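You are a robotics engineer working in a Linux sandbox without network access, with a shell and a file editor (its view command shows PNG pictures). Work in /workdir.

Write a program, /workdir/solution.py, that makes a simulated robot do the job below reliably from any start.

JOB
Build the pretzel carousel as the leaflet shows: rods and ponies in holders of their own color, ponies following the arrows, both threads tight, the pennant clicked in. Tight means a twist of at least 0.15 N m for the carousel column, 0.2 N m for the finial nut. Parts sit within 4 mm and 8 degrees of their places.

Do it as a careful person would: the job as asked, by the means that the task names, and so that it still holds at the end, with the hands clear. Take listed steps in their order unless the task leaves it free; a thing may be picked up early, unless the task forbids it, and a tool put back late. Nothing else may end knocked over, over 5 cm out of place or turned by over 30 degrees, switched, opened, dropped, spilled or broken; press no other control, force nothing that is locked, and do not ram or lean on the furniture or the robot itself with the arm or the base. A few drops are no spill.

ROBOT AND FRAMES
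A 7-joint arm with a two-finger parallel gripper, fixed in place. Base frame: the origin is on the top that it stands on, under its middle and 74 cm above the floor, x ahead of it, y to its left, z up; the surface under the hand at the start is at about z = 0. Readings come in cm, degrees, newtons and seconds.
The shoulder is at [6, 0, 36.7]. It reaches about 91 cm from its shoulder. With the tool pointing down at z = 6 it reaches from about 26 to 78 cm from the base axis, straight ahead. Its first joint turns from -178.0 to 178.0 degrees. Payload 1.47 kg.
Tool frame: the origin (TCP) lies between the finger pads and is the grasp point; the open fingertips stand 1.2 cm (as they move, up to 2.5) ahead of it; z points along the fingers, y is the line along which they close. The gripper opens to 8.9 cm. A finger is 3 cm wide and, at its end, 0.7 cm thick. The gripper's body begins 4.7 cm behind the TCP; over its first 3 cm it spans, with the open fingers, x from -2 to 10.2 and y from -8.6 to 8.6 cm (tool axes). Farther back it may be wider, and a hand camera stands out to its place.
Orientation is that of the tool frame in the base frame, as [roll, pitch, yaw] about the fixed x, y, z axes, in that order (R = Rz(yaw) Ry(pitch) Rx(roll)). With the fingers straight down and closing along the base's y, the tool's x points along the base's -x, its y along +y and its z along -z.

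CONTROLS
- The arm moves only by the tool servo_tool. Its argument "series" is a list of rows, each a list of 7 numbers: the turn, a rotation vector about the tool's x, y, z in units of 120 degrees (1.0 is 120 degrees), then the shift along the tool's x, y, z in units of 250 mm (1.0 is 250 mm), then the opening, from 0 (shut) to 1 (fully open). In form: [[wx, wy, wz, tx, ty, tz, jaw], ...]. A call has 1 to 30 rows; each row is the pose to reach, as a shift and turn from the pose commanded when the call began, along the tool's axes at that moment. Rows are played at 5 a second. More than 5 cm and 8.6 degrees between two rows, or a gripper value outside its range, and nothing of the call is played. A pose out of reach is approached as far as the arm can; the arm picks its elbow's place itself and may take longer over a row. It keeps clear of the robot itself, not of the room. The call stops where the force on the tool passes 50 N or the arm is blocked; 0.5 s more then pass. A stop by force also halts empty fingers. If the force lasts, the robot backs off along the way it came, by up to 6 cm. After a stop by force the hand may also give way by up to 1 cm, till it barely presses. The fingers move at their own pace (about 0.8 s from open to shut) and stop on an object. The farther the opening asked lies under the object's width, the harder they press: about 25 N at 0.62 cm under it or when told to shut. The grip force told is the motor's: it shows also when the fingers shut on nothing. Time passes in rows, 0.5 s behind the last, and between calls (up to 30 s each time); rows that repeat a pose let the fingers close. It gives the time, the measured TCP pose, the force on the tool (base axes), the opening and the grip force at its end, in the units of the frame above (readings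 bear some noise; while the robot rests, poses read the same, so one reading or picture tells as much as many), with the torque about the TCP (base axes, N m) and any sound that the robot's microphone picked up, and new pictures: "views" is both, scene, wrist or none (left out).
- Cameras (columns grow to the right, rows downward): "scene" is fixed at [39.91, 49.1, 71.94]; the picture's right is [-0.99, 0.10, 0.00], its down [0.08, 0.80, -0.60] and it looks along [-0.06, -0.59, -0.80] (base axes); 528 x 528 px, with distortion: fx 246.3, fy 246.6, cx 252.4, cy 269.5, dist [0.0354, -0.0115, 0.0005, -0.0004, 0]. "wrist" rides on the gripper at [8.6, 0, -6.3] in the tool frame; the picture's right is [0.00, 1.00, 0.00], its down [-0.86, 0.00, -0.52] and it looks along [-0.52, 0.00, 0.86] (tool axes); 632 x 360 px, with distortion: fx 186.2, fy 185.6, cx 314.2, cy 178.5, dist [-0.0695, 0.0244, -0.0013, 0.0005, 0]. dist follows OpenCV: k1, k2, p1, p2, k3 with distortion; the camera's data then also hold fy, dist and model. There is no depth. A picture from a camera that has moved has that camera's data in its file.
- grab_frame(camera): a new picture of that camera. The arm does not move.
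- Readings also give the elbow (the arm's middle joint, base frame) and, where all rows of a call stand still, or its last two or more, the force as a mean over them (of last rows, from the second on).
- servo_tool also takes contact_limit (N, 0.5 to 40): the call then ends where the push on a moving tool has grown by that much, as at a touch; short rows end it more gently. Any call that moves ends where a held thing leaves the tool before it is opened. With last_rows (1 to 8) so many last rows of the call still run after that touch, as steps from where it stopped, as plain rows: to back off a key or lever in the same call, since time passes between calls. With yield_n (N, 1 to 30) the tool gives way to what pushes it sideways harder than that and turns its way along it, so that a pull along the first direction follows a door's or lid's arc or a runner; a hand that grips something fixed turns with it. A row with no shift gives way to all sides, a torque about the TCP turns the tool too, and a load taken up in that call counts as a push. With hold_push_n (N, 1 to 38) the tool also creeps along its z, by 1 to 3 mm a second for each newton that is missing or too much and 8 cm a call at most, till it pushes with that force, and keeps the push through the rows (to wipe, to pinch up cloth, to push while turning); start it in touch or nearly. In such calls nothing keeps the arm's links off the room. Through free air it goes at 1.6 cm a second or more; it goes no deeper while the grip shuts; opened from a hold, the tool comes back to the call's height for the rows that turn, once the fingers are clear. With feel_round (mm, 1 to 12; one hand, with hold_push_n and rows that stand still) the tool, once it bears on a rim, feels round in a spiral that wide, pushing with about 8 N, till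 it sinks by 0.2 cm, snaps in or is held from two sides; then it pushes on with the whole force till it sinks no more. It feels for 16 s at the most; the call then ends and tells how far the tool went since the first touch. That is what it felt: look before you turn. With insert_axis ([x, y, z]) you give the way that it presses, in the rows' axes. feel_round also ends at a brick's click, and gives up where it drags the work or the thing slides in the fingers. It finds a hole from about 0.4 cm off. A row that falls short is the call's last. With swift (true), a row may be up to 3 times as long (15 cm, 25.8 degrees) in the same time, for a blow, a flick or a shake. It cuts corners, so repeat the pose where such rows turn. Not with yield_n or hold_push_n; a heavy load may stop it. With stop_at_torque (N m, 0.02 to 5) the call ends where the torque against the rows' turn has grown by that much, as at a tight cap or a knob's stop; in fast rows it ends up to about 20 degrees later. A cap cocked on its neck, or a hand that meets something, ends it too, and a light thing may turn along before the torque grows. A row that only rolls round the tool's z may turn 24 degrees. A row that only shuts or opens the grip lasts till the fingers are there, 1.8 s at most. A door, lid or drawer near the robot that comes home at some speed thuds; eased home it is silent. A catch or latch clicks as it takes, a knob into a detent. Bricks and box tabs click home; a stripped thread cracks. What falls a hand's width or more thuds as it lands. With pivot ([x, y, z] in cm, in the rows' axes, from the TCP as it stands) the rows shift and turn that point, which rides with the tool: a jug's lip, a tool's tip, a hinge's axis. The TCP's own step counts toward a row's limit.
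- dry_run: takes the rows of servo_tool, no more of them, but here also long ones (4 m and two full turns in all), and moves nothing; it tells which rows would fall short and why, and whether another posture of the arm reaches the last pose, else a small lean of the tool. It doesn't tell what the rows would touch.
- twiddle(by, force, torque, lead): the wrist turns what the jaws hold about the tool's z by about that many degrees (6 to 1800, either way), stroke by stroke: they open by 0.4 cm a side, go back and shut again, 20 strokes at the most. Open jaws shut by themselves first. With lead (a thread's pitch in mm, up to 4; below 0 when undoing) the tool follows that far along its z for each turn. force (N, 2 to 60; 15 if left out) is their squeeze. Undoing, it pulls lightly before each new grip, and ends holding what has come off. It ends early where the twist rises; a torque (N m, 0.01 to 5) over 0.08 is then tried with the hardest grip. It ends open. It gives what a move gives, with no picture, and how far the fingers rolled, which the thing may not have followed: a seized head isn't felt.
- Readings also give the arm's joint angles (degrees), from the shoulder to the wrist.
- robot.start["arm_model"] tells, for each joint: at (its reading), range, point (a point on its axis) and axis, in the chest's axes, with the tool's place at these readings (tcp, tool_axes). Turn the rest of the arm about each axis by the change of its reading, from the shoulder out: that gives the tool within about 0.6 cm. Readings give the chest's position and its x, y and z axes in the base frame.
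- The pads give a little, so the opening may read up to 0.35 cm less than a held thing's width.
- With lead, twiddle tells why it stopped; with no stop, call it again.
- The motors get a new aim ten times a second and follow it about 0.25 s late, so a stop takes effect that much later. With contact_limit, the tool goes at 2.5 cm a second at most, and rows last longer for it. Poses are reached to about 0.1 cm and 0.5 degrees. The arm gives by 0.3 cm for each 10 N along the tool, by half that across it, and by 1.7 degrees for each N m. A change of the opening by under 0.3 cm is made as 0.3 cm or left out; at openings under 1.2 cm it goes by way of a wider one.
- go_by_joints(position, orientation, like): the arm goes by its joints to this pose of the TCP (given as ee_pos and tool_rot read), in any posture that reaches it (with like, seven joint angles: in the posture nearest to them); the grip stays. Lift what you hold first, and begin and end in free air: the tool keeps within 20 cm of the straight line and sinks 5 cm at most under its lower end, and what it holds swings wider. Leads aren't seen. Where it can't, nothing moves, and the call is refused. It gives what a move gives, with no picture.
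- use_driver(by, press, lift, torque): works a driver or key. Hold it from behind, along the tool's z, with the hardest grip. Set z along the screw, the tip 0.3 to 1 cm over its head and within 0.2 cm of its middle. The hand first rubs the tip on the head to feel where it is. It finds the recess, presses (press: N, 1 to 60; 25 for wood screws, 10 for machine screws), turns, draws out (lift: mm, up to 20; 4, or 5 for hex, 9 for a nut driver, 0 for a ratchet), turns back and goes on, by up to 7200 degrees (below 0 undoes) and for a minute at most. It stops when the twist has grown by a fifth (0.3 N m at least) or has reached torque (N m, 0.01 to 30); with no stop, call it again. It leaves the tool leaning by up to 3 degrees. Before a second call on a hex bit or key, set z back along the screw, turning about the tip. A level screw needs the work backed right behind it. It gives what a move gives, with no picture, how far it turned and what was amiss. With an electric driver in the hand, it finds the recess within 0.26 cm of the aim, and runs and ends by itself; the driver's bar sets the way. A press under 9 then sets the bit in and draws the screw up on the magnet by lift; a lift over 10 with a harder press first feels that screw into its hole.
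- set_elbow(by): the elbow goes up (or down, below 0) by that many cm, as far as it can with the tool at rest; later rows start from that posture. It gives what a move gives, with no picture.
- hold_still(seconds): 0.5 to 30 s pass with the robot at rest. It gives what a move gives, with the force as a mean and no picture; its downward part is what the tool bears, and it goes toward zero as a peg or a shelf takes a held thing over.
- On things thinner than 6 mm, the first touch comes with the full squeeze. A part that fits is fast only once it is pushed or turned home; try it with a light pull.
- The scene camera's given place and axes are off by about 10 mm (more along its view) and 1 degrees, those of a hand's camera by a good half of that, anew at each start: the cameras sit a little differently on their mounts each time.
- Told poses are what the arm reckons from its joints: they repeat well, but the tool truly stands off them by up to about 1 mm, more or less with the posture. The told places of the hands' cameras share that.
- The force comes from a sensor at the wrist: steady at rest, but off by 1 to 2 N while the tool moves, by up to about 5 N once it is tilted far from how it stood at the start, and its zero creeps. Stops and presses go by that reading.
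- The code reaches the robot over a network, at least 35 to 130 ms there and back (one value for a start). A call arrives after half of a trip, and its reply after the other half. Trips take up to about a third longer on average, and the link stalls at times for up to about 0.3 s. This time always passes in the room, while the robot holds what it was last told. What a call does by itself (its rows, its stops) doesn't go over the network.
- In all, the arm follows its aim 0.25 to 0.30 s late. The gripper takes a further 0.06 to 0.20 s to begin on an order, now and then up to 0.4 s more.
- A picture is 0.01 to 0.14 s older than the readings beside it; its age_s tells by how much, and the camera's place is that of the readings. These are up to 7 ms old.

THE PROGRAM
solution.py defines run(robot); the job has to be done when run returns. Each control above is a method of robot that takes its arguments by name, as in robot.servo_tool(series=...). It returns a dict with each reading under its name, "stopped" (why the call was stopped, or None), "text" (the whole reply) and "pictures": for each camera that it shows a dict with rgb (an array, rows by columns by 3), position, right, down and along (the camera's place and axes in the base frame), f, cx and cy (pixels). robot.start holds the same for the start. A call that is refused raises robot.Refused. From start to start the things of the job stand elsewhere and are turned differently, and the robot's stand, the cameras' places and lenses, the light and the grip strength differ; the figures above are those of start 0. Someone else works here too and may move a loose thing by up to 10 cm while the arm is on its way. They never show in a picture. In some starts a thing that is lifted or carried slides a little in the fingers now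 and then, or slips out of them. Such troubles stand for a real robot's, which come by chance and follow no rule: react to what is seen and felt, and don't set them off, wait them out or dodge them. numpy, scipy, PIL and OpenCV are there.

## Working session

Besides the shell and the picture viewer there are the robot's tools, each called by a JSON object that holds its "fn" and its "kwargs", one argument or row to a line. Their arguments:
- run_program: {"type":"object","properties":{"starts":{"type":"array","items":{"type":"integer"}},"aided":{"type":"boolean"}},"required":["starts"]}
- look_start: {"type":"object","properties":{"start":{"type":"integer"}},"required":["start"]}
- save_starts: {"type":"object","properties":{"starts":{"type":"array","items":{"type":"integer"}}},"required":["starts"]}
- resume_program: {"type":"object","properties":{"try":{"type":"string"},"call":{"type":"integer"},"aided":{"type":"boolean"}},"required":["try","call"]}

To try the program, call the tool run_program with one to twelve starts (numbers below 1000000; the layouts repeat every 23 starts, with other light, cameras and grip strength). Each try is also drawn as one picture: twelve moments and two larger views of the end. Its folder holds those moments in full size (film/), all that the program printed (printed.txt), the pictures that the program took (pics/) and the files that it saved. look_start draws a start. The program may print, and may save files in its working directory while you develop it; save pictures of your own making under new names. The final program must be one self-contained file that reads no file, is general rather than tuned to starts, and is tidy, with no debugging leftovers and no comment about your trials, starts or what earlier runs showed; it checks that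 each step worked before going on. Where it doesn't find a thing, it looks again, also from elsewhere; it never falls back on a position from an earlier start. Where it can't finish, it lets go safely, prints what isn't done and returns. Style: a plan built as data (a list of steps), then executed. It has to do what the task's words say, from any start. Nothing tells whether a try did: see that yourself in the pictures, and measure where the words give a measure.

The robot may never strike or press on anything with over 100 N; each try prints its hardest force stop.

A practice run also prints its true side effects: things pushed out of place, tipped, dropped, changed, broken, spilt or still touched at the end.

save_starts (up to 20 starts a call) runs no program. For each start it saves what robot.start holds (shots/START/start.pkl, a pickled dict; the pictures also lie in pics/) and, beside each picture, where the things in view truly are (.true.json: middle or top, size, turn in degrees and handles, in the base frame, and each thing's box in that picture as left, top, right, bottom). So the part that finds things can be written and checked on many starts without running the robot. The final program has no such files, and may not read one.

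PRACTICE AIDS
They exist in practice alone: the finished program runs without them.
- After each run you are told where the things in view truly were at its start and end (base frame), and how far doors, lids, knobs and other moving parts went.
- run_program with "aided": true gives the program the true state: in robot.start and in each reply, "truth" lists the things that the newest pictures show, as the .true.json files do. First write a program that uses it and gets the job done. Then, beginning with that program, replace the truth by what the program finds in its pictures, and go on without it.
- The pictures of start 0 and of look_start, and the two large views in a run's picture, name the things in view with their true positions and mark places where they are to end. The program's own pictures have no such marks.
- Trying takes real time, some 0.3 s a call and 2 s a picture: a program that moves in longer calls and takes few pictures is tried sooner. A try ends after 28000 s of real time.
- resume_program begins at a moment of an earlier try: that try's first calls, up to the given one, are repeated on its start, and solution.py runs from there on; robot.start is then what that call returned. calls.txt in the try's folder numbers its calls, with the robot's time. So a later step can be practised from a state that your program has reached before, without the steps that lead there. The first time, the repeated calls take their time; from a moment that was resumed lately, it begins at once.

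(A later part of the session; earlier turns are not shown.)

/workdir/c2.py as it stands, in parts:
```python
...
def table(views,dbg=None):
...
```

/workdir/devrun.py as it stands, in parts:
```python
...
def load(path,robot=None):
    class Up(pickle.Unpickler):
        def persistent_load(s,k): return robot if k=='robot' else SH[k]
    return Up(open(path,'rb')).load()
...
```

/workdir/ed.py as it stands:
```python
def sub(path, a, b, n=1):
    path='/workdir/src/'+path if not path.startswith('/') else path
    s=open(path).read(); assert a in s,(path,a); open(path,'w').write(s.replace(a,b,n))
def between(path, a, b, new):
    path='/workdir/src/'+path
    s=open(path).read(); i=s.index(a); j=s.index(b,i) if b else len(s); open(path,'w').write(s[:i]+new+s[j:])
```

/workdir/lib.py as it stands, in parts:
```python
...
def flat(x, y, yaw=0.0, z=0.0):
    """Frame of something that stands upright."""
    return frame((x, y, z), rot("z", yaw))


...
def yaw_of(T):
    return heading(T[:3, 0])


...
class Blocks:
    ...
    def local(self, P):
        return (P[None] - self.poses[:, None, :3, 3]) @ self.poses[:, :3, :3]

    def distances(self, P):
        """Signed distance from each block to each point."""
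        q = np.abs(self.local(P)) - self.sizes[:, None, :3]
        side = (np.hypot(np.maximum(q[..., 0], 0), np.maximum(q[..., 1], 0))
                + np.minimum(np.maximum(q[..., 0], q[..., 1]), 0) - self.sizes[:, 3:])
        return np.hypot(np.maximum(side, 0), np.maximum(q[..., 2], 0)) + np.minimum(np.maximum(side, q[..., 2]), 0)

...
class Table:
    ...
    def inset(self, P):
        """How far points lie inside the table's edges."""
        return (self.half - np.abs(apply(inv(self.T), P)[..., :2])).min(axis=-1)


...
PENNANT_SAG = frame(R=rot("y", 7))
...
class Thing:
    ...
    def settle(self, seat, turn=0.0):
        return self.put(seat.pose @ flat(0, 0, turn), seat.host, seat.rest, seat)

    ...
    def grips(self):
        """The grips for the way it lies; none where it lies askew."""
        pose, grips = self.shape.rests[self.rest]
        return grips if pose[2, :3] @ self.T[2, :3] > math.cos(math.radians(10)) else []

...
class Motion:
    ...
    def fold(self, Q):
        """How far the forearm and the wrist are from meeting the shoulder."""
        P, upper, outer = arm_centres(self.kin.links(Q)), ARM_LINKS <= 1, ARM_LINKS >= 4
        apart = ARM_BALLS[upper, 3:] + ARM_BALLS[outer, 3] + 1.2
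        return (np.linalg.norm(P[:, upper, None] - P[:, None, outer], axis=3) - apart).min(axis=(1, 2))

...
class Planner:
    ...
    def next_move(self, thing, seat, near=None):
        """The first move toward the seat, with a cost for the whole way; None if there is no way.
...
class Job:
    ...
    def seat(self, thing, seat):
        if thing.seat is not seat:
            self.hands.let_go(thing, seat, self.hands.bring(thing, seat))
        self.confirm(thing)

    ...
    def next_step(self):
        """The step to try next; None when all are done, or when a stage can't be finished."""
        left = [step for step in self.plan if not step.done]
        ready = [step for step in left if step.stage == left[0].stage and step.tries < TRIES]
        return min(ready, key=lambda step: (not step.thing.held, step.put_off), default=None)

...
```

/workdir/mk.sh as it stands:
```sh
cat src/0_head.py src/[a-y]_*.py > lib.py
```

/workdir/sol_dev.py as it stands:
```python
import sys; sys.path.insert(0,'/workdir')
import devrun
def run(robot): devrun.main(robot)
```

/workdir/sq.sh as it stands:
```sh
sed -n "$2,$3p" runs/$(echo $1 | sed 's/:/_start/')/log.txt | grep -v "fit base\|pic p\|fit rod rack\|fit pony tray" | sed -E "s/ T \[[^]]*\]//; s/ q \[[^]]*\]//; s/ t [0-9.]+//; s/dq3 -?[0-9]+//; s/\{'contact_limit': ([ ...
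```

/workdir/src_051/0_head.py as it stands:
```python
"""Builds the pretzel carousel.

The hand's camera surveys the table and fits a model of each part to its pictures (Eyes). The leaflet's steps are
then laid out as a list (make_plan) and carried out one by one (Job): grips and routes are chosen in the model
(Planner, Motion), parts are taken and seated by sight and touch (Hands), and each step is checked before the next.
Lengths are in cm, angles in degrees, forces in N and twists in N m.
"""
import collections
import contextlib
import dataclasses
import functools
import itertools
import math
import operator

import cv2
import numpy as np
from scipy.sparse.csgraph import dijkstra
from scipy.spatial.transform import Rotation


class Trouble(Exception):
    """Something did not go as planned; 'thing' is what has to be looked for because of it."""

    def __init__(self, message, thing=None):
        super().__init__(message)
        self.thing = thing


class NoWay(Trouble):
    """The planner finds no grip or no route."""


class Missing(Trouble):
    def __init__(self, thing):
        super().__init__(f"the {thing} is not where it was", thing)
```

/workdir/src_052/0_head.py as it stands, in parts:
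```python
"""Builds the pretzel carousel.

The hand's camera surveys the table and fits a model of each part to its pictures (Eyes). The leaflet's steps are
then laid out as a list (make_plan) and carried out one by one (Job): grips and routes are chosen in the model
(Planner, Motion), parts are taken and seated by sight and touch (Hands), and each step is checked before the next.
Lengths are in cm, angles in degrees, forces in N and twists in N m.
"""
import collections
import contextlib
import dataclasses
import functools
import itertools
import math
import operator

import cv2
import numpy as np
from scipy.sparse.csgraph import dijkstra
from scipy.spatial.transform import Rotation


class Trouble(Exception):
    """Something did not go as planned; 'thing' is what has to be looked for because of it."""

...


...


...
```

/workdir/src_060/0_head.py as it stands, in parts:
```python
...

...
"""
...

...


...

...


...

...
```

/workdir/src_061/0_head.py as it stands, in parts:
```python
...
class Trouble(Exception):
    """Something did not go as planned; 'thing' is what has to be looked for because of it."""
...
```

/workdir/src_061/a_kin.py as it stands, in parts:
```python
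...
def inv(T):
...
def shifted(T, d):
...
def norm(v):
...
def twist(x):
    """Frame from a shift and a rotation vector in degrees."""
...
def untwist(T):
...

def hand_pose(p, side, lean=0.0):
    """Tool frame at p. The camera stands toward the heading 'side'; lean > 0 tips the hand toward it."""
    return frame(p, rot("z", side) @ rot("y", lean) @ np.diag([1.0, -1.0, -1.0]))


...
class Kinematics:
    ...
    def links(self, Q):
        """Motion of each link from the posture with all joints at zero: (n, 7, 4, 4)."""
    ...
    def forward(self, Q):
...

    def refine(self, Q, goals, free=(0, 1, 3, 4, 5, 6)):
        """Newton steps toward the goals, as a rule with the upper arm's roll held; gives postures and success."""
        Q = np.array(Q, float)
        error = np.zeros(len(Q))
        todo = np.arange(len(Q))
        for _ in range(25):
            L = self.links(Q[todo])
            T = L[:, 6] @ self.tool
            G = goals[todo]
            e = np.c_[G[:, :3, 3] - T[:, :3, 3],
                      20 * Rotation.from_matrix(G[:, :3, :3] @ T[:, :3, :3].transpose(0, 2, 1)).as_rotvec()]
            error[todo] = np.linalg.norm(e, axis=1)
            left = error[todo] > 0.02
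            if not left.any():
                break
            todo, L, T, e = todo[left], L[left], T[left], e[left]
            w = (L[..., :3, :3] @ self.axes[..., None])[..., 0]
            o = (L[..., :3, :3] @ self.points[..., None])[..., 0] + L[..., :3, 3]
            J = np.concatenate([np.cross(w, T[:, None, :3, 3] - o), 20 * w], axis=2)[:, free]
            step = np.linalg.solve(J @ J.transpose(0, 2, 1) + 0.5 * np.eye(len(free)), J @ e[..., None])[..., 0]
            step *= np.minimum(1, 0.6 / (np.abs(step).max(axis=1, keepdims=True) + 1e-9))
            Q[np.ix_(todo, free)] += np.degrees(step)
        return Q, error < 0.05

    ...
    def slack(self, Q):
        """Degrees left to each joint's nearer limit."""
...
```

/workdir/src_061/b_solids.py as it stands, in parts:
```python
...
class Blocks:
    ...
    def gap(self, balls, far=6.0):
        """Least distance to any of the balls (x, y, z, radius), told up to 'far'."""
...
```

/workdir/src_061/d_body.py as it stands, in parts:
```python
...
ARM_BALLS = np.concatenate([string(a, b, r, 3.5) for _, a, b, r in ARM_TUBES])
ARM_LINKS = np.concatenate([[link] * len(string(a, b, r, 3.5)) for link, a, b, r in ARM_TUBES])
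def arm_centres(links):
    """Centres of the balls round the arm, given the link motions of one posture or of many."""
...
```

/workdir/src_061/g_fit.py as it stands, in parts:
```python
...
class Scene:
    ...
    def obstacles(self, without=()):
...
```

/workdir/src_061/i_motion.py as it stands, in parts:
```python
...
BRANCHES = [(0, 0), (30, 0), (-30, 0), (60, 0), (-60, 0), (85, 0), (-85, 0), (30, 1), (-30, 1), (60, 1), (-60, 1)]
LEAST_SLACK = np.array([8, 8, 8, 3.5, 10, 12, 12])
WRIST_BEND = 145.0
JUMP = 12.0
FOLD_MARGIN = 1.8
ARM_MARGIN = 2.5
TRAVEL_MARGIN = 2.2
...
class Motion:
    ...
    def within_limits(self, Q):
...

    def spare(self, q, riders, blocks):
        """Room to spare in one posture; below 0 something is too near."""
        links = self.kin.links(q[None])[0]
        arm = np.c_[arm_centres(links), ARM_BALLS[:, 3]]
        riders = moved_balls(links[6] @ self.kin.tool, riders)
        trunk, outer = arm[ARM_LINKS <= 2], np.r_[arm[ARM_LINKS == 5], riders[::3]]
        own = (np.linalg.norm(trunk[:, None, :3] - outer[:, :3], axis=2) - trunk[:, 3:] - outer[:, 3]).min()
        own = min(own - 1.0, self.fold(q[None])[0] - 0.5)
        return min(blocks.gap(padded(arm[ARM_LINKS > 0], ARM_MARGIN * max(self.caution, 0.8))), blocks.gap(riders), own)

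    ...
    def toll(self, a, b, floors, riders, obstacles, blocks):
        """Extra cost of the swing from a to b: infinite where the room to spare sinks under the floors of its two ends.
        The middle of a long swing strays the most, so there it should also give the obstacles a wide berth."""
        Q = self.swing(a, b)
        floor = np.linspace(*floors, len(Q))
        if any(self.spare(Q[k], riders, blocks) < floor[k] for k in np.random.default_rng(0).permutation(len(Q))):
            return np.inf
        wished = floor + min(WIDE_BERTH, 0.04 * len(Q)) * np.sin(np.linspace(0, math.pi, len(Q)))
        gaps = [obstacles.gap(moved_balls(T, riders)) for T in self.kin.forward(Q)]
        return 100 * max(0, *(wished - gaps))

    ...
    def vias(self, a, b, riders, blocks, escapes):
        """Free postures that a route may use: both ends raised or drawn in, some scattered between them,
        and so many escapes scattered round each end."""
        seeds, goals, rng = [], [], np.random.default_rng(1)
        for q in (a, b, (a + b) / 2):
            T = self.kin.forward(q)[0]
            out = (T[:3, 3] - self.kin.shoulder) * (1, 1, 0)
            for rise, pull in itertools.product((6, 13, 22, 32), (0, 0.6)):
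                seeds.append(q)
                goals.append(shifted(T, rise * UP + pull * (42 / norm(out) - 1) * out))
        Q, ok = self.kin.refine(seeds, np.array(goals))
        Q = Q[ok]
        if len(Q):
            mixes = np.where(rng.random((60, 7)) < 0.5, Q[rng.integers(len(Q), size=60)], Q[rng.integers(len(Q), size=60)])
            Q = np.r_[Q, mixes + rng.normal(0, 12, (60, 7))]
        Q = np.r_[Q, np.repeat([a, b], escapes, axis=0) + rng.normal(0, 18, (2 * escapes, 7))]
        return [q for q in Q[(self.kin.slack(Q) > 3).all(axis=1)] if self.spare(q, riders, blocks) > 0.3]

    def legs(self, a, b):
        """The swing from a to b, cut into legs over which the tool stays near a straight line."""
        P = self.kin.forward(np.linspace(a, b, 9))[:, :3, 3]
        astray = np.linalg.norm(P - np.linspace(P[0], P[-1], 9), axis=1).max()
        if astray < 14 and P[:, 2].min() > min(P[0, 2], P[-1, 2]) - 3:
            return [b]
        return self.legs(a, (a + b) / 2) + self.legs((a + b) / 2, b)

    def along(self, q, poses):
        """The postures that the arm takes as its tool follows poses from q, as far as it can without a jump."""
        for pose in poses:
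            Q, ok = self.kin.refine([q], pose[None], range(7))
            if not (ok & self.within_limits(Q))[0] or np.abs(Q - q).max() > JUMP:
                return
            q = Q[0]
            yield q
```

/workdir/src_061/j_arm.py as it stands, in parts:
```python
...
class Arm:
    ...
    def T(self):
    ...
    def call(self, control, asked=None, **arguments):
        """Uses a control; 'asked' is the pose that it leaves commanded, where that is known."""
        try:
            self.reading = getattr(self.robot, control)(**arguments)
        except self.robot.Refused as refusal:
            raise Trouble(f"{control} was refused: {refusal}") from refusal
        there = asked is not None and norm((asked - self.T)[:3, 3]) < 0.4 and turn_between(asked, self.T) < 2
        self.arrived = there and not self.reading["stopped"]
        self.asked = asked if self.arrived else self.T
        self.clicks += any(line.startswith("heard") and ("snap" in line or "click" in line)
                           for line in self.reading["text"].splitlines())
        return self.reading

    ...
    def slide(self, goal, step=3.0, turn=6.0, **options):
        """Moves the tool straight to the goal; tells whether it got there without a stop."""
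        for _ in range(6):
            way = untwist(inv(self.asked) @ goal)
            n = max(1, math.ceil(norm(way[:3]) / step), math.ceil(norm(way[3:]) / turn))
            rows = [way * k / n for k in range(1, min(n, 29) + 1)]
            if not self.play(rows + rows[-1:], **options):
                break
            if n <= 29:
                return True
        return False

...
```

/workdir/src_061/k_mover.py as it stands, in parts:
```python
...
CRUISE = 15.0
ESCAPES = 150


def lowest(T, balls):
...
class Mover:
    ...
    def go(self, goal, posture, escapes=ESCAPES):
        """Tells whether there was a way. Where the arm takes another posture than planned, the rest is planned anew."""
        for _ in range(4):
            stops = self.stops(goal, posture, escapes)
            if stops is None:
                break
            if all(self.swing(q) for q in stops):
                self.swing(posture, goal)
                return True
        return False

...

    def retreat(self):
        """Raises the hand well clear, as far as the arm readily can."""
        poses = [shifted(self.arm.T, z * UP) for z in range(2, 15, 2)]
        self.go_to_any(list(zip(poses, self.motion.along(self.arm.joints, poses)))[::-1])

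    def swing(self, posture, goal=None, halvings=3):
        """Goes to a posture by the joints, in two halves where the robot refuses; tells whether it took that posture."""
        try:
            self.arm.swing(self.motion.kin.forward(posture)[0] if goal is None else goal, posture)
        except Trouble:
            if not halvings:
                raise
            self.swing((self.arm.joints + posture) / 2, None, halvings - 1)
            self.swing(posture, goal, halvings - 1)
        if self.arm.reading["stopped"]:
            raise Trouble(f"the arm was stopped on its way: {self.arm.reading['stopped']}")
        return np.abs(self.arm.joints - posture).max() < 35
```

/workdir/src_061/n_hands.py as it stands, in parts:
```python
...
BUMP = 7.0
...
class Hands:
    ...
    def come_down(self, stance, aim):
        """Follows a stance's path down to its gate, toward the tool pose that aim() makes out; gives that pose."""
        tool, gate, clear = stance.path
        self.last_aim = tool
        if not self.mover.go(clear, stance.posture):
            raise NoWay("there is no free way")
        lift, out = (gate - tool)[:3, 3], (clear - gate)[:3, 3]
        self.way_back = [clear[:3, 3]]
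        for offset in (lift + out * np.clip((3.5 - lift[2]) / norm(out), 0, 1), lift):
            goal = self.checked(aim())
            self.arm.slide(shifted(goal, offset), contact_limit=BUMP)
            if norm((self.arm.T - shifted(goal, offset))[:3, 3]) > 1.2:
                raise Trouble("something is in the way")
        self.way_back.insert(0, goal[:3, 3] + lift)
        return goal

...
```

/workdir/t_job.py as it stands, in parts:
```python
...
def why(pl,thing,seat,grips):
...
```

```bash
cd /workdir && cat > e1.py <<'E'
from ed import sub, between
sub('a_kin.py','''    def refine(self, Q, goals,''','''    def jacobians(self, links):
        """How the tool moves with each joint, given the link motions. A radian of its turn counts as 20 cm."""
        w = (links[..., :3, :3] @ self.axes[..., None])[..., 0]
        o = (links[..., :3, :3] @ self.points[..., None])[..., 0] + links[..., :3, 3]
        return np.concatenate([np.cross(w, (links[:, 6:] @ self.tool)[..., :3, 3] - o), 20 * w], axis=2)

    def dexterity(self, Q):
        """How far the worst of the postures is from a singularity."""
        return np.linalg.svd(self.jacobians(self.links(Q)), compute_uv=False).min()

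    def refine(self, Q, goals,''')
sub('a_kin.py','''            todo, L, T, e = todo[left], L[left], T[left], e[left]
            w = (L[..., :3, :3] @ self.axes[..., None])[..., 0]
            o = (L[..., :3, :3] @ self.points[..., None])[..., 0] + L[..., :3, 3]
            J = np.concatenate([np.cross(w, T[:, None, :3, 3] - o), 20 * w], axis=2)[:, free]
''','''            todo, e, J = todo[left], e[left], self.jacobians(L[left])[:, free]
''')
sub('i_motion.py','JUMP = 12.0\n','JUMP = 12.0\nLONGEST_LEG = 45.0\n')
sub('i_motion.py','''    def spare(self, q, riders, blocks):''','''    def arm_gaps(self, Q, blocks):
        """For each posture, the least distance between the blocks and the arm beyond its shoulder."""
        return np.array([blocks.gap(np.c_[P, ARM_BALLS[:, 3]][ARM_LINKS > 0]) for P in arm_centres(self.kin.links(Q))])

    def spare(self, q, riders, blocks):''')
sub('i_motion.py','''        return 100 * max(0, *(wished - gaps))''','''        return 100 * max(0, *(wished - np.minimum(gaps, self.arm_gaps(Q, obstacles) - ARM_MARGIN)))''')
sub('i_motion.py','''        return [q for q in Q[(self.kin.slack(Q) > 3).all(axis=1)] if self.spare(q, riders, blocks) > 0.3]''','''        roomy = (self.kin.slack(Q) > 3).all(axis=1) & (self.arm_gaps(Q, blocks) > ARM_MARGIN + (0 if escapes else 2))
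        return [q for q in Q[roomy] if self.spare(q, riders, blocks) > 0.3]''')
between('i_motion.py','    def legs(self','    def along(','''    def legs(self, a, b):
        """The swing from a to b, cut into legs over which the tool stays near a straight line.
        They are kept short, since on a long one the robot may take a way and a posture of its own."""
        P = self.kin.forward(np.linspace(a, b, 9))[:, :3, 3]
        astray = np.linalg.norm(P - np.linspace(P[0], P[-1], 9), axis=1).max()
        straight = astray < 14 and P[:, 2].min() > min(P[0, 2], P[-1, 2]) - 3
        ends = np.linspace(a, b, 2 + max(int(np.abs(b - a)[:6].max() / LONGEST_LEG), not straight))
        return [b] if len(ends) == 2 else [q for pair in zip(ends, ends[1:]) for q in self.legs(*pair)]

    def course(self, q, poses):
        """The postures that the arm takes as its tool follows poses from q, and whether each reaches its pose."""
        for pose in poses:
            (q,), (reached,) = self.kin.refine([q], pose[None], range(7))
            yield q, reached

''')
between('i_motion.py','    def along(',None,'''    def along(self, q, poses):
        """The arm's course as far as it goes within the limits and without a jump."""
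        for posture, reached in self.course(q, poses):
            if not (reached and self.within_limits(posture[None])[0]) or np.abs(posture - q).max() > JUMP:
                return
            q = posture
            yield q


''')
sub('k_mover.py','ESCAPES = 150\n','ESCAPES = 150\nSTEADY = 4.5\n')
sub('k_mover.py','for _ in range(4):\n            stops','for _ in range(6):\n            stops')
sub('k_mover.py','max() < 35','max() < 25')
sub('k_mover.py','''    def retreat(self):''','''    def approach(self, goal, contact_limit):
        """Slides the tool toward the goal, provided the arm stays clear of everything. Near a singularity the elbow
        may swing unforeseen; there the tool goes bit by bit, and the arm's course is worked out anew each time."""
        way, blocks = untwist(inv(self.arm.asked) @ goal), self.scene.obstacles()
        poses = [self.arm.asked @ twist(part) for part in np.linspace(0, way, 2 + int(norm(way[:3]) / 0.4))[1:]]
        while poses:
            Q = np.array([q for q, _ in self.motion.course(self.arm.joints, poses)])
            if self.motion.arm_gaps(Q, blocks).min() < 0.5:
                raise Trouble("the elbow would swing out too far")
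            count = len(poses) if self.motion.kin.dexterity(Q) > STEADY else min(5, len(poses))
            self.arm.slide(poses[count - 1], contact_limit=contact_limit)
            poses = [] if self.arm.reading["stopped"] else poses[count:]

    def retreat(self):''')
sub('n_hands.py','''            self.arm.slide(shifted(goal, offset), contact_limit=BUMP)
''','''            self.mover.approach(shifted(goal, offset), BUMP)
''')
sub('j_arm.py','''        self.clicks += any(line.startswith("heard") and ("snap" in line or "click" in line)
                           for line in self.reading["text"].splitlines())
''','''        for line in self.reading["text"].splitlines():
            self.clicks += line.startswith("heard") and ("snap" in line or "click" in line)
            if "leant on" in line:
                print("warning:", line)
''')
E
python3 e1.py; cat runs/0[4-6]*/log.txt | grep -o "stopped in row [0-9]*: [^']*\|'stopped[^i][^']*" | sed -E 's/[0-9.]+/N/g' | sort | uniq -c | sort -rn | cut -c1-200; cat runs/0[4-6]*/log.txt | grep "^    \[" | grep -v "stopped\|mean force" | sed -E 's/-?[0-9.]+/N/g' | sort | uniq -c | sort -rn | cut -c1-200 | head
```

```text
   2268 'stopped in row N: TOUCH
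    122 'stopped: the twist at the wrist rose to the torque asked for
     54 'stopped in row N: it sank and bears again, or is held from two sides
     21 'stopped in row N: the held thing left the tool
     12 'stopped: the held thing left the tool
      2 'stopped in row N: the arm was blocked (forearm on something outside)
      1 'stopped: the force on the tool passed its limit at N N (the readings are from after the stop)
      1 'stopped in row N: the force on the tool passed its limit at N N (the readings are from after the stop)
    180     ['fingers rolled: N', 'strokes: N']
     98     ['out of reach, approached as far as the arm can: row N']
     53     ['heard: snap']
     21     ['the tool went since the first touch: [N, N, N]']
     14     ['heard: thud']
      3     ['the forearm leant on something, up to N N']
      3     ["out of reach, approached as far as the arm can: row N (row N: the arm would meet the robot's body; short by N cm and N degrees)"]
      1     ['heard: thud, thud, thud, thud']
```

```bash
cd /workdir && sh mk.sh && grep -B2 "leant\|passed its limit" runs/0[4-6]*/log.txt | sed -E "s/ T \[[^]]*\]//; s/ t [0-9.]+//; s/, /,/g; s/runs.//; s/.log.txt//" | cut -c1-230
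```

```text
040_start20-1089 go_by  dq 80 [51.74,37.31,40.13] [115.5,-74.3,115.5] F [0.6,0.2,0.6] w 6.52 q [92,59,-85,132,-25,-82,53]
040_start20-1090 go_by  dq 59 [45.38,40.38,27.17] [133.5,-69.0,105.5] F [1.7,-1.4,4.7] w 6.56 q [87,54,-59,138,-20,-83,29]
040_start20:    ['stopped: the force on the tool passed its limit at 81 N (the readings are from after the stop)']
040_start20:## seat the blue pony: the arm was stopped on its way: the force on the tool passed its limit at 81 N (the readings are from after the stop); the commanded pose is now the measured one [1740s]
--
047_start1031-495 servo {'contact_limit': 7.0} n2 d1.72 dq3 1 [16.89,21.94,7.91] [173.6,-26.1,-142.8] F [-0.9,0.0,0.8] w 4.61 q [66,40,-21,126,-147,-48,-18]
047_start1031-496 servo {'contact_limit': 4.0} n6 d1.80 dq3 1 [16.9,22.02,6.16] [173.5,-26.0,-142.8] F [-0.9,-0.3,0.9] w 4.61 q [65,42,-20,124,-146,-46,-20]
047_start1031:    ['the forearm leant on something,up to 5 N']
047_start1031-497 servo  n1 d0.00 dq3 0 [16.93,21.98,6.14] [173.6,-26.0,-142.9] F [-0.6,-0.5,0.6] w 0.59 q [65,42,-20,124,-146,-46,-20]
047_start1031:    ['the forearm leant on something,up to 5 N']
047_start1031-498 servo  n3 d1.80 dq3 -1 [16.87,21.96,7.92] [173.6,-26.1,-142.9] F [-0.7,0.1,0.7] w 0.59 q [66,40,-21,125,-147,-48,-18]
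047_start1031:    ['the forearm leant on something,up to 5 N']
--
047_start1034-679 servo {'contact_limit': 7.0} n2 d1.90 dq3 19 [21.93,-27.92,7.05] [-179.8,14.9,147.6] F [2.4,-0.1,0.2] w 6.49 q [-108,23,26,149,-118,-2,-114]
047_start1034-680 servo {'contact_limit': 4.0} n5 d1.60 dq3 6 [22.79,-27.1,5.73] [-179.4,15.1,148.3] F [2.0,-0.6,0.0] w 6.49 q [-112,27,32,149,-124,3,-108]
047_start1034:    ['the forearm leant on something,up to 68 N','stopped in row 5: the arm was blocked (forearm on something outside)']
--
047_start1034-741 servo {'contact_limit': 7.0} n2 d1.90 dq3 22 [21.89,-28.12,7.07] [-179.9,14.9,147.8] F [2.3,-0.3,0.5] w 6.45 q [-109,23,27,150,-115,-2,-118]
047_start1034-742 servo {'contact_limit': 4.0} n6 d1.60 dq3 7 [22.74,-27.3,5.97] [-179.1,15.1,148.3] F [1.9,-0.9,0.3] w 6.49 q [-114,26,34,149,-121,4,-111]
047_start1034:    ['the forearm leant on something,up to 56 N','stopped in row 6: the arm was blocked (forearm on something outside)']
--
050_start1019-    ['stopped in row 14: TOUCH']
050_start1019-216 servo  n1 d0.00 dq3 0 [42.44,-23.99,2.96] [-180.0,-30.1,30.2] F [-0.3,-0.4,0.4] w 3.0 q [-43,33,3,131,80,27,-147]
050_start1019:    ['stopped in row 1: the force on the tool passed its limit at 50 N (the readings are from after the stop)']
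```

```bash
cd /workdir && grep -n "^GUIDE = " -B3 -A14 src/f_shapes.py | cut -c1-135; grep -n "def pinches\|def grips_round\|^def .*grip" -A8 src/f_shapes.py | cut -c1-135 | head -40; cat > t_q.py <<'E'
import devrun,glob
from lib import *
f=[f for f in sorted(glob.glob('runs/047_start1031/job*.pkl')) if int(f[-8:-4])<=496][-1]; j=devrun.load(f); m=j.motion
q=np.array([[65,42,-20,124,-146,-46,-20.]]); print(j.next_step())
P=arm_centres(m.kin.links(q))[0]
for n,B in [('room',j.scene.table.room)]+[(str(t),t.blocks()) for t in j.scene.things]:
    D=(B.distances(P)-ARM_BALLS[:,3])[:,ARM_LINKS>0]
    if D.min()<5: print(n,D.min().round(1),np.unravel_index(D.argmin(),D.shape))
print(m.fold(q),P[ARM_LINKS>=4].round(0).tolist(),j.scene.table.inset(P[ARM_LINKS>=4]).round(0))
E
python3 t_q.py
```

```text
118-GUIDE_HOLES = ring(4, 0, 6, 30)
119-OUT_OF_GUIDE = 9.3
120-
121:GUIDE = Shape(
122-    [Lathe([(0.85, 0), (5.5, 0), (5.5, 0.5), (1.39, 0.5), (1.39, 2), (0.85, 2), (0.85, 0)])]
123-    + [Lathe([(2, 0.5), (0.95, 0.5), (0.95, 0), (2, 0)], frame(p)) for p in GUIDE_HOLES],
124-    stack((5.5, 0, 0.5), (1.39, 0.5, 2)),
125-    [("brass", np.r_[ring(2.2, 0.5, 6), ring(4.4, 0.5, 6), ring(4.9, 0.5, 12, 15)]), ("table", GUIDE_HOLES)],
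126-    turns=range(0, 360, 60),
127-    rests={"upright": rest(pinches((0, 0, 0.7), 2.7, ROUND, (-45, -36, -25, 25, 36, 45), best=-10))})
128-
129-ROD = Shape(
130-    [Lathe([(0, 0), (0.55, 0), (0.55, 3.0), (0.72, 3.3), (0.72, 11.7)], pitch=0.5),
131-     Lathe([polar(0.72, a)[:2] + (0, 11.68) for a in (-15, 10, 30, 50, 70, 90)], pitch=0.15)],
132-    stack((0.55, 0, 3.2), (0.72, 3.2, 11.85), (0.45, 11.85, 12.25)),
133-    [("own", on_axis(4.5, 6.5, 8.5, 10, 11.5))],
134-    turns=ROUND,
135-    rests={"upright": rest(pinches((0, 0, 10.3), 1.4, ROUND, best=8)),
13:def pinches(point, width, sides, leans=LEANS, best=0, cost=0.0, short=0.0):
14-    """Grips round a vertical through the point, with the fingers' lowest corner at the point's height."""
15-    grips = []
16-    for side, lean in itertools.product(sides, leans):
17-        corner = 1.2 * np.clip(lean / 35, -1, 1)
18-        offset = polar(short * np.sign(lean), side, (1.5 - abs(corner)) * abs(math.sin(math.radians(lean))))
19-        pose = hand_pose(point + offset, side, lean) @ frame((-corner, 0, -tip_reach(width)))
20-        grips.append(Grip(pose, width, round(width + 1.2, 1), cost + (abs(lean - best) / 30) ** 2))
21-    return grips
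--
52:def rest(grips, pose=np.eye(4)):
53-    """A way to lie on the table; the grips are given as it lies there."""
54-    return Rest(pose, [grip._replace(pose=inv(pose) @ grip.pose) for grip in grips])
55-
56-
57-def on_its_side(height, tilt=90.0):
58-    return frame((0, 0, height), rot("y", tilt))
59-
60-
click in the pennant
room 5.0 (np.int64(5), np.int64(4))
canopy 2.0 (np.int64(5), np.int64(33))
column 1.5 (np.int64(3), np.int64(33))
finial nut -0.3 (np.int64(1), np.int64(33))
[15.06059577] [[27.0, 27.0, 43.0], [28.0, 28.0, 40.0], [29.0, 28.0, 38.0], [30.0, 30.0, 34.0], [30.0, 31.0, 33.0], [30.0, 32.0, 31.0], [31.0, 33.0, 28.0], [32.0, 33.0, 25.0], [33.0, 30.0, 25.0], [34.0, 26.0, 25.0], [31.0, 26.0, 27.0], [29.0, 26.0, 28.0], [27.0, 26.0, 28.0], [25.0, 26.0, 25.0], [24.0, 25.0, 21.0]] [38. 37. 36. 35. 35. 35. 34. 33. 32. 31. 34. 36. 38. 37. 36.]
```

```bash
cd /workdir && grep -B9 -A8 "passed its limit" runs/050_start1019/log.txt | sed -E "s/ t [0-9.]+//; s/, /,/g; s/ q \[.*//" | cut -c1-170; for d in runs/0{47,50,51,59,64}_*; do awk -v d=$d '/done: screw on the column/{f=1} f&&/contact_limit.: 4.0/{getline a; if(a~/TOUCH/) print d,"touch"; exit}' $d/log.txt; done
```

```text
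209 servo {'contact_limit': 7.0} n2 d0.53 dq3 0 [36.63,-17.79,6.53] [-161.3,-5.2,43.3] F [0.2,-0.3,-0.1] T [0.07,0.03,0.01] w 4.87
210 servo {'contact_limit': 4.0} n9 d3.00 dq3 1 [36.65,-17.75,3.49] [-161.2,-5.2,43.2] F [0.1,-0.3,-0.1] T [0.06,0.02,0.01] w 4.87
211 servo  n1 d0.00 dq3 0 [36.67,-17.77,3.51] [-161.3,-5.2,43.2] F [0.2,-0.3,0.2] T [0.06,0.01,0.02] w 3.91
212 servo  n4 d3.00 dq3 -1 [36.6,-17.74,6.44] [-161.2,-5.2,43.2] F [0.0,-0.4,-0.3] T [0.08,0.01,0.0] w 3.91
213 servo  n13 d13.20 dq3 -2 [36.73,-17.58,19.71] [-161.2,-5.3,43.3] F [0.2,-0.4,-0.2] T [0.08,0.03,0.0] w 3.91
214 go_by  dq 1 [42.56,-24.05,7.57] [179.9,-30.2,30.3] F [0.0,-0.3,0.1] T [0.04,0.0,0.03] w 3.91
215 servo {'contact_limit': 3.0} n20 d7.55 dq3 2 [42.61,-24.25,3.32] [179.7,-30.2,30.4] F [-3.9,1.6,19.7] T [0.04,0.01,-0.05] w 0.31
    ['stopped in row 14: TOUCH']
216 servo  n1 d0.00 dq3 0 [42.44,-23.99,2.96] [-180.0,-30.1,30.2] F [-0.3,-0.4,0.4] T [0.04,-0.03,0.02] w 3.0
    ['stopped in row 1: the force on the tool passed its limit at 50 N (the readings are from after the stop)']
217 servo  n7 d6.61 dq3 -3 [42.57,-24.09,9.56] [180.0,-30.2,30.3] F [-0.1,0.0,0.2] T [0.01,0.0,0.0] w 4.87
218 go_by  dq 11 [37.4,-26.69,17.92] [179.7,0.0,-159.9] F [-0.2,-0.2,-0.2] T [0.04,-0.01,0.0] w 4.87
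219 pic p053
220 go_by  dq 1 [47.3,-28.5,17.97] [179.8,-0.1,-40.0] F [0.1,-0.2,0.0] T [0.05,0.01,0.0] w 4.87
221 pic p054
222 go_by  dq 2 [43.84,-18.93,17.96] [179.9,0.0,80.1] F [0.1,-0.3,0.1] T [0.06,0.01,0.01] w 4.87
223 pic p055
   locate pennant 3 conv 0.87 tilt 90 
```

```bash
cd /workdir && cat > e1.py <<'E'
from ed import sub, between
sub('a_kin.py','''def hand_pose(''','''def line(A, B, pitch):
    """Frames on the straight way from A to B, without A."""
    way = untwist(inv(A) @ B)
    return [A @ twist(part) for part in np.linspace(0, way, 2 + int(norm(way[:3]) / pitch))[1:]]


def hand_pose(''')
between('k_mover.py','    def approach(','    def retreat(','''    def approach(self, halt, goal, contact_limit):
        """Slides the tool to a halt on its way to the goal, provided the arm stays clear all the way. Near a singularity
        the elbow may swing unforeseen; there the tool goes bit by bit, and the arm's course is worked out anew each time."""
        poses, blocks = line(self.arm.asked, halt, 0.4), self.scene.obstacles()
        while poses:
            Q = np.array([q for q, _ in self.motion.course(self.arm.joints, poses + line(halt, goal, 0.4))])
            if self.motion.arm_gaps(Q, blocks).min() < 0.5:
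                raise Trouble("the arm would swing out too far")
            count = len(poses) if self.motion.kin.dexterity(Q) > STEADY else min(5, len(poses))
            self.arm.slide(poses[count - 1], contact_limit=contact_limit)
            poses = [] if self.arm.reading["stopped"] else poses[count:]

''')
sub('n_hands.py','self.mover.approach(shifted(goal, offset), BUMP)','self.mover.approach(shifted(goal, offset), goal, BUMP)')
sub('j_arm.py','''        for line in self.reading["text"].splitlines():
            self.clicks += line.startswith("heard") and ("snap" in line or "click" in line)
            if "leant on" in line:
                print("warning:", line)
''','''        for report in self.reading["text"].splitlines():
            self.clicks += report.startswith("heard") and ("snap" in report or "click" in report)
            if "leant on" in report or "passed its limit" in report:
                print("warning:", report)
''')
E
python3 e1.py; sh mk.sh; grep -n "\bline\b" lib.py | grep -v '"""' | head -20; cat sim1.out; ls sim1.pkl
```

```text
114:def line(A, B, pitch):
1034:    line = sample(view.likeness("table") if radius > 6 else view.smooth, uv[:, None] + normal[:, None] * steps[:, None])
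1035:    change, steps = line[:, 8:] - line[:, :-8], steps[4:-4]
1512:        poses, blocks = line(self.arm.asked, halt, 0.4), self.scene.obstacles()
1514:            Q = np.array([q for q, _ in self.motion.course(self.arm.joints, poses + line(halt, goal, 0.4))])ls: cannot access 'sim1.pkl': No such file or directory
```

```bash
cd /workdir && for i in $(seq 56); do [ -f sim1.pkl ] && break; sleep 10; done; python3 t_simshow.py sim1.pkl | head -1
```

```text
Traceback (most recent call last):
  File "/workdir/t_simshow.py", line 3, in <module>
    R=pickle.load(open(f,'rb')); A=[o for r in R for o in r[2] if 'fail' not in o]
                  ~~~~^^^^^^^^
FileNotFoundError: [Errno 2] No such file or directory: 'sim1.pkl'
```

```bash
cd /workdir && sed -i 's/^def line(A, B, pitch)/def beeline(A, B, pitch)/' src/a_kin.py && sed -i 's/ line(self.arm.asked, halt/ beeline(self.arm.asked, halt/; s/+ line(halt, goal/+ beeline(halt, goal/' src/k_mover.py && sh mk.sh; for i in $(seq 56); do [ -f sim1.pkl ] && break; sleep 10; done; python3 t_simshow.py sim1.pkl | head -1; python3 - <<'E'
import pickle
A,B=[pickle.load(open('sim%d.pkl'%k,'rb')) for k in (0,1)]
for a,b in zip(A,B):
    if len(a[2])!=len(b[2]) or a[1]!=b[1] or any('fail' in o for o in b[2]): print(a[0],a[1],b[1],len(a[2])//2,len(b[2])//2,[o['fail'] for o in b[2] if 'fail' in o],[o['step'] for o in b[2] if o.get('caution',1)<1][::2])
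E
```

```text
sim1.pkl 32 moves 573 shifts 11 fails [('050:1031', 'pennant')] lowcaution 0 flips 83 sv<4 188 top<4 84 swing>30 59 wall<5 102 time 1599
047:1031 False False 18 19 [] []
047:1034 False False 21 22 [] []
050:1031 False False 4 4 ['pennant'] []
051:2319 False False 18 19 [] []
```

```bash
cd /workdir && sed -i 's/LEAST_SLACK = np.array(\[8, 8, 8, 3.5, 10, 12, 12\])/LEAST_SLACK = np.array([8, 8, 8, 3.5, 25, 12, 12])/' src/i_motion.py && sh mk.sh && grep '^##' runs/050_start1031/log.txt | cut -c1-100; cat > t_q.py <<'E'
import devrun,glob
from lib import *
from t_job import why
for d in ('047_start1031','050_start1031','051_start2319'):
    j=devrun.load(sorted(glob.glob('runs/%s/job*.pkl'%d))[0]); k=j.kit; pl=j.planner
    print(d,'base',k.base.T[:2,3].round(1),'rack',k.rack.T[:2,3].round(1),'pennant',k.pennant.T[:3,3].round(1),round(yaw_of(k.pennant.T)),len(j.plan))
    for s in j.plan:
        if s.seat and s.thing is not k.pennant: s.thing.settle(s.seat,s.seat.turns[0])
    t=k.pennant; print('  pick',why(pl,t,None,t.grips()))
E
python3 t_q.py
```

```text
## prepared [53s]
## done: screw on the column [267s]
## done: seat the canopy [317s]
## done: screw on the finial nut [595s]
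## click in the pennant: no grip serves for the pennant [598s]
## click in the pennant: no grip serves for the pennant [601s]
## click in the pennant: no grip serves for the pennant [605s]
## click in the pennant: no grip serves for the pennant [608s]
## click in the pennant: no grip serves for the pennant [611s]
## click in the pennant: no grip serves for the pennant [616s]
## click in the pennant: no grip serves for the pennant [620s]
## click in the pennant: no grip serves for the pennant [624s]
## click in the pennant: no grip serves for the pennant [627s]
## click in the pennant: no grip serves for the pennant [633s]
## click in the pennant: no grip serves for the pennant [637s]
## click in the pennant: no grip serves for the pennant [642s]
## not done: click in the pennant [659s]
## end real 659s cpu 68s mem 314
047_start1031 base [32.2 36. ] rack [28.5 21.3] pennant [16.7 22.   1.3] -93 19
  pick (0.6, -38){fing: 1} (0.6, -23){fing: 1} (0.6, -8){fing: 1} (0.6, 7){fing: 1} (0.6, 22){fing: 1} (0.6, 37){ik: 1} (0.6, 52){ik: 1} (0.6, -31){fing: 1} (0.6, 45){ik: 1} (0.6, -52){ik: 1} (0.6, -37){ik: 1} (0.6, -22){fing: 1} (0.6, -7){fing: 1} (0.6, 8){fing: 1} (0.6, 23){fing: 1} (0.6, 38){fing: 1} (0.6, -45){ik: 1} (0.6, 31){fing: 1} (0.6, -39){fing: 2, palm: 2} (0.6, -24){fing: 2, ownfinger: 1, path: 1} (0.6, -9){fing: 3, palm: 1} (0.6, 6){fing: 4} (0.6, 21){fing: 2, ik: 2} (0.6, 36){palm: 1, ik: 2, fing: 1} (0.6, 51){palm: 2, ik: 2} (0.6, -32){fing: 2, palm: 2} (0.6, 44){palm: 1, ik: 2, fing: 1} (0.6, -51){palm: 2, ik: 2} (0.6, -36){palm: 1, ik: 2, fing: 1} (0.6, -21){ik: 4} (0.6, -6){fing: 4} (0.6, 9){fing: 3, palm: 1} (0.6, 24){fing: 2, palm: 2} (0.6, 39){fing: 2, palm: 2} (0.6, -44){palm: 1, ik: 2, fing: 1} (0.6, 32){fing: 2, palm: 2} (0.6, -41){palm: 3, fing: 3} (0.6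, -26){ownfinger: 2, fing: 3, OK: 1, c: (2.7)} (0.6, -11){ownfinger: 3, fing: 3} (0.6, 4){palm: 3, fing: 3} (0.6, 19){fing: 4, palm: 2} (0.6, 34){ik: 3, palm: 6, fing: 3} (0.6, 49){ik: 3, ownfinger: 2, path: 1} (0.6, -34){palm: 6, ik: 3, fing: 3} (0.6, 42){ik: 3, ownfinger: 1, path: 2} (0.6, -49){ik: 3, ownfinger: 2, path: 1} (0.6, -19){fing: 4, palm: 2} (0.6, -4){palm: 3, fing: 3} (0.6, 11){palm: 3, fing: 3} (0.6, 26){palm: 3, fing: 3} (0.6, 41){palm: 3, fing: 3} (0.6, -42){ik: 3, ownfinger: 1, path: 2}
050_start1031 base [32.2 36. ] rack [28.5 21.3] pennant [16.7 22.   1.3] -93 4
  pick (0.6, -38){fing: 1} (0.6, -23){fing: 1} (0.6, -8){fing: 1} (0.6, 7){fing: 1} (0.6, 22){fing: 1} (0.6, 37){ik: 1} (0.6, 52){ik: 1} (0.6, -31){fing: 1} (0.6, 45){ik: 1} (0.6, -52){ik: 1} (0.6, -37){ik: 1} (0.6, -22){fing: 1} (0.6, -7){fing: 1} (0.6, 8){fing: 1} (0.6, 23){fing: 1} (0.6, 38){fing: 1} (0.6, -45){ik: 1} (0.6, 31){fing: 1} (0.6, -39){fing: 4} (0.6, -24){fing: 2, palm: 2} (0.6, -9){fing: 3, palm: 1} (0.6, 6){fing: 4} (0.6, 21){fing: 2, ik: 2} (0.6, 36){palm: 1, ik: 2, fing: 1} (0.6, 51){palm: 1, ik: 2, fing: 1} (0.6, -32){fing: 4} (0.6, 44){palm: 1, ik: 2, fing: 1} (0.6, -51){palm: 1, ik: 2, fing: 1} (0.6, -36){palm: 1, ik: 2, fing: 1} (0.6, -21){ik: 4} (0.6, -6){fing: 4} (0.6, 9){fing: 3, palm: 1} (0.6, 24){fing: 2, palm: 2} (0.6, 39){fing: 4} (0.6, -44){palm: 1, ik: 2, fing: 1} (0.6, 32){fing: 4} (0.6, -41){palm: 3, fing: 3} (0.6, -26){palm: 3, fing: 3} (0.6, -11){palm: 3, fing: 3} (0.6, 4){palm: 3, fing: 3} (0.6, 19){fing: 4, palm: 2} (0.6, 34){ik: 3, palm: 5, fing: 4} (0.6, 49){ik: 3, fing: 3} (0.6, -34){palm: 5, ik: 3, fing: 4} (0.6, 42){ik: 3, fing: 3} (0.6, -49){ik: 3, fing: 3} (0.6, -19){fing: 4, palm: 2} (0.6, -4){palm: 3, fing: 3} (0.6, 11){palm: 3, fing: 3} (0.6, 26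){palm: 3, fing: 3} (0.6, 41){palm: 3, fing: 3} (0.6, -42){ik: 3, fing: 3}
051_start2319 base [32.3 36. ] rack [28.6 21.4] pennant [16.8 22.   1.3] -93 19
  pick (0.6, -38){fing: 1} (0.6, -23){fing: 1} (0.6, -8){fing: 1} (0.6, 7){fing: 1} (0.6, 22){fing: 1} (0.6, 37){ik: 1} (0.6, 52){ik: 1} (0.6, -31){fing: 1} (0.6, 45){ik: 1} (0.6, -52){ik: 1} (0.6, -37){ik: 1} (0.6, -22){fing: 1} (0.6, -7){fing: 1} (0.6, 8){fing: 1} (0.6, 23){fing: 1} (0.6, 38){fing: 1} (0.6, -45){ik: 1} (0.6, 31){fing: 1} (0.6, -39){fing: 2, palm: 2} (0.6, -24){fing: 2, ownfinger: 1, path: 1} (0.6, -9){fing: 3, palm: 1} (0.6, 6){fing: 4} (0.6, 21){fing: 2, ik: 2} (0.6, 36){palm: 1, ik: 2, fing: 1} (0.6, 51){palm: 2, ik: 2} (0.6, -32){fing: 2, palm: 2} (0.6, 44){palm: 1, ik: 2, fing: 1} (0.6, -51){palm: 2, ik: 2} (0.6, -36){palm: 1, ik: 2, fing: 1} (0.6, -21){ik: 4} (0.6, -6){fing: 4} (0.6, 9){fing: 3, palm: 1} (0.6, 24){fing: 2, palm: 2} (0.6, 39){fing: 2, palm: 2} (0.6, -44){palm: 1, ik: 2, fing: 1} (0.6, 32){fing: 2, palm: 2} (0.6, -41){palm: 3, fing: 3} (0.6, -26){ownfinger: 2, fing: 3, OK: 1, c: (2.7)} (0.6, -11){ownfinger: 3, fing: 3} (0.6, 4){palm: 3, fing: 3} (0.6, 19){fing: 4, palm: 2} (0.6, 34){ik: 3, palm: 6, fing: 3} (0.6, 49){ik: 3, ownfinger: 2, path: 1} (0.6, -34){palm: 6, ik: 3, fing: 3} (0.6, 42){ik: 3, ownfinger: 1, path: 2} (0.6, -49){ik: 3, ownfinger: 2, path: 1} (0.6, -19){fing: 4, palm: 2} (0.6, -4){palm: 3, fing: 3} (0.6, 11){palm: 3, fing: 3} (0.6, 26){palm: 3, fing: 3} (0.6, 41){palm: 3, fing: 3} (0.6, -42){ik: 3, ownfinger: 1, path: 2}
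```

```bash
cd /workdir && cat > t_q.py <<'E'
import devrun,glob
from lib import *
rng=np.random.default_rng(0); out=[]
for n in range(30):
    j=devrun.load(sorted(glob.glob('runs/%s/job*.pkl'%('047_start1031','051_start2319')[n%2]))[0]); k=j.kit; pl=j.planner
    for t in (k.base,k.rack): t.local=t.local@flat(*rng.normal(0,.15,2),rng.normal(0,.6))
    dy=rng.choice([-10,0,0,10]); k.pennant.local=k.pennant.local@inv(PENNANT_SAG)@flat(0,0,dy)@PENNANT_SAG
    for s in j.plan:
        if s.seat and s.thing is not k.pennant: s.thing.settle(s.seat,s.seat.turns[0])
    s=j.plan[-2]; r=[int(dy)]
    for j.motion.caution in (1,.5):
        mv=pl.next_move(s.thing,s.seat); r.append(mv and round(float(mv.cost),1))
    out.append(r)
print(sorted(out,key=first))
E
python3 t_q.py; cp sol_dev.py solution.py
```

```text
[[-10, 0.0, 0.0], [-10, 0.0, 0.0], [-10, 0.0, 0.0], [-10, 0.0, 0.0], [-10, 0.0, 0.0], [-10, 0.0, 0.0], [0, 0.0, 0.0], [0, 0.0, 0.0], [0, 0.0, 0.0], [0, 0.0, 0.0], [0, 0.0, 0.0], [0, 0.0, 0.0], [0, 0.0, 0.0], [0, 0.0, 0.0], [0, 0.0, 0.0], [0, 0.0, 0.0], [0, 0.0, 0.0], [0, 0.0, 0.0], [0, 0.0, 0.0], [0, 0.0, 0.0], [0, 0.0, 0.0], [0, 0.0, 0.0], [10, 0.0, 0.0], [10, 0.0, 0.0], [10, 0.0, 0.0], [10, 0.0, 0.0], [10, 0.0, 0.0], [10, 0.0, 0.0], [10, 0.0, 0.0], [10, 0.0, 0.0]]
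```

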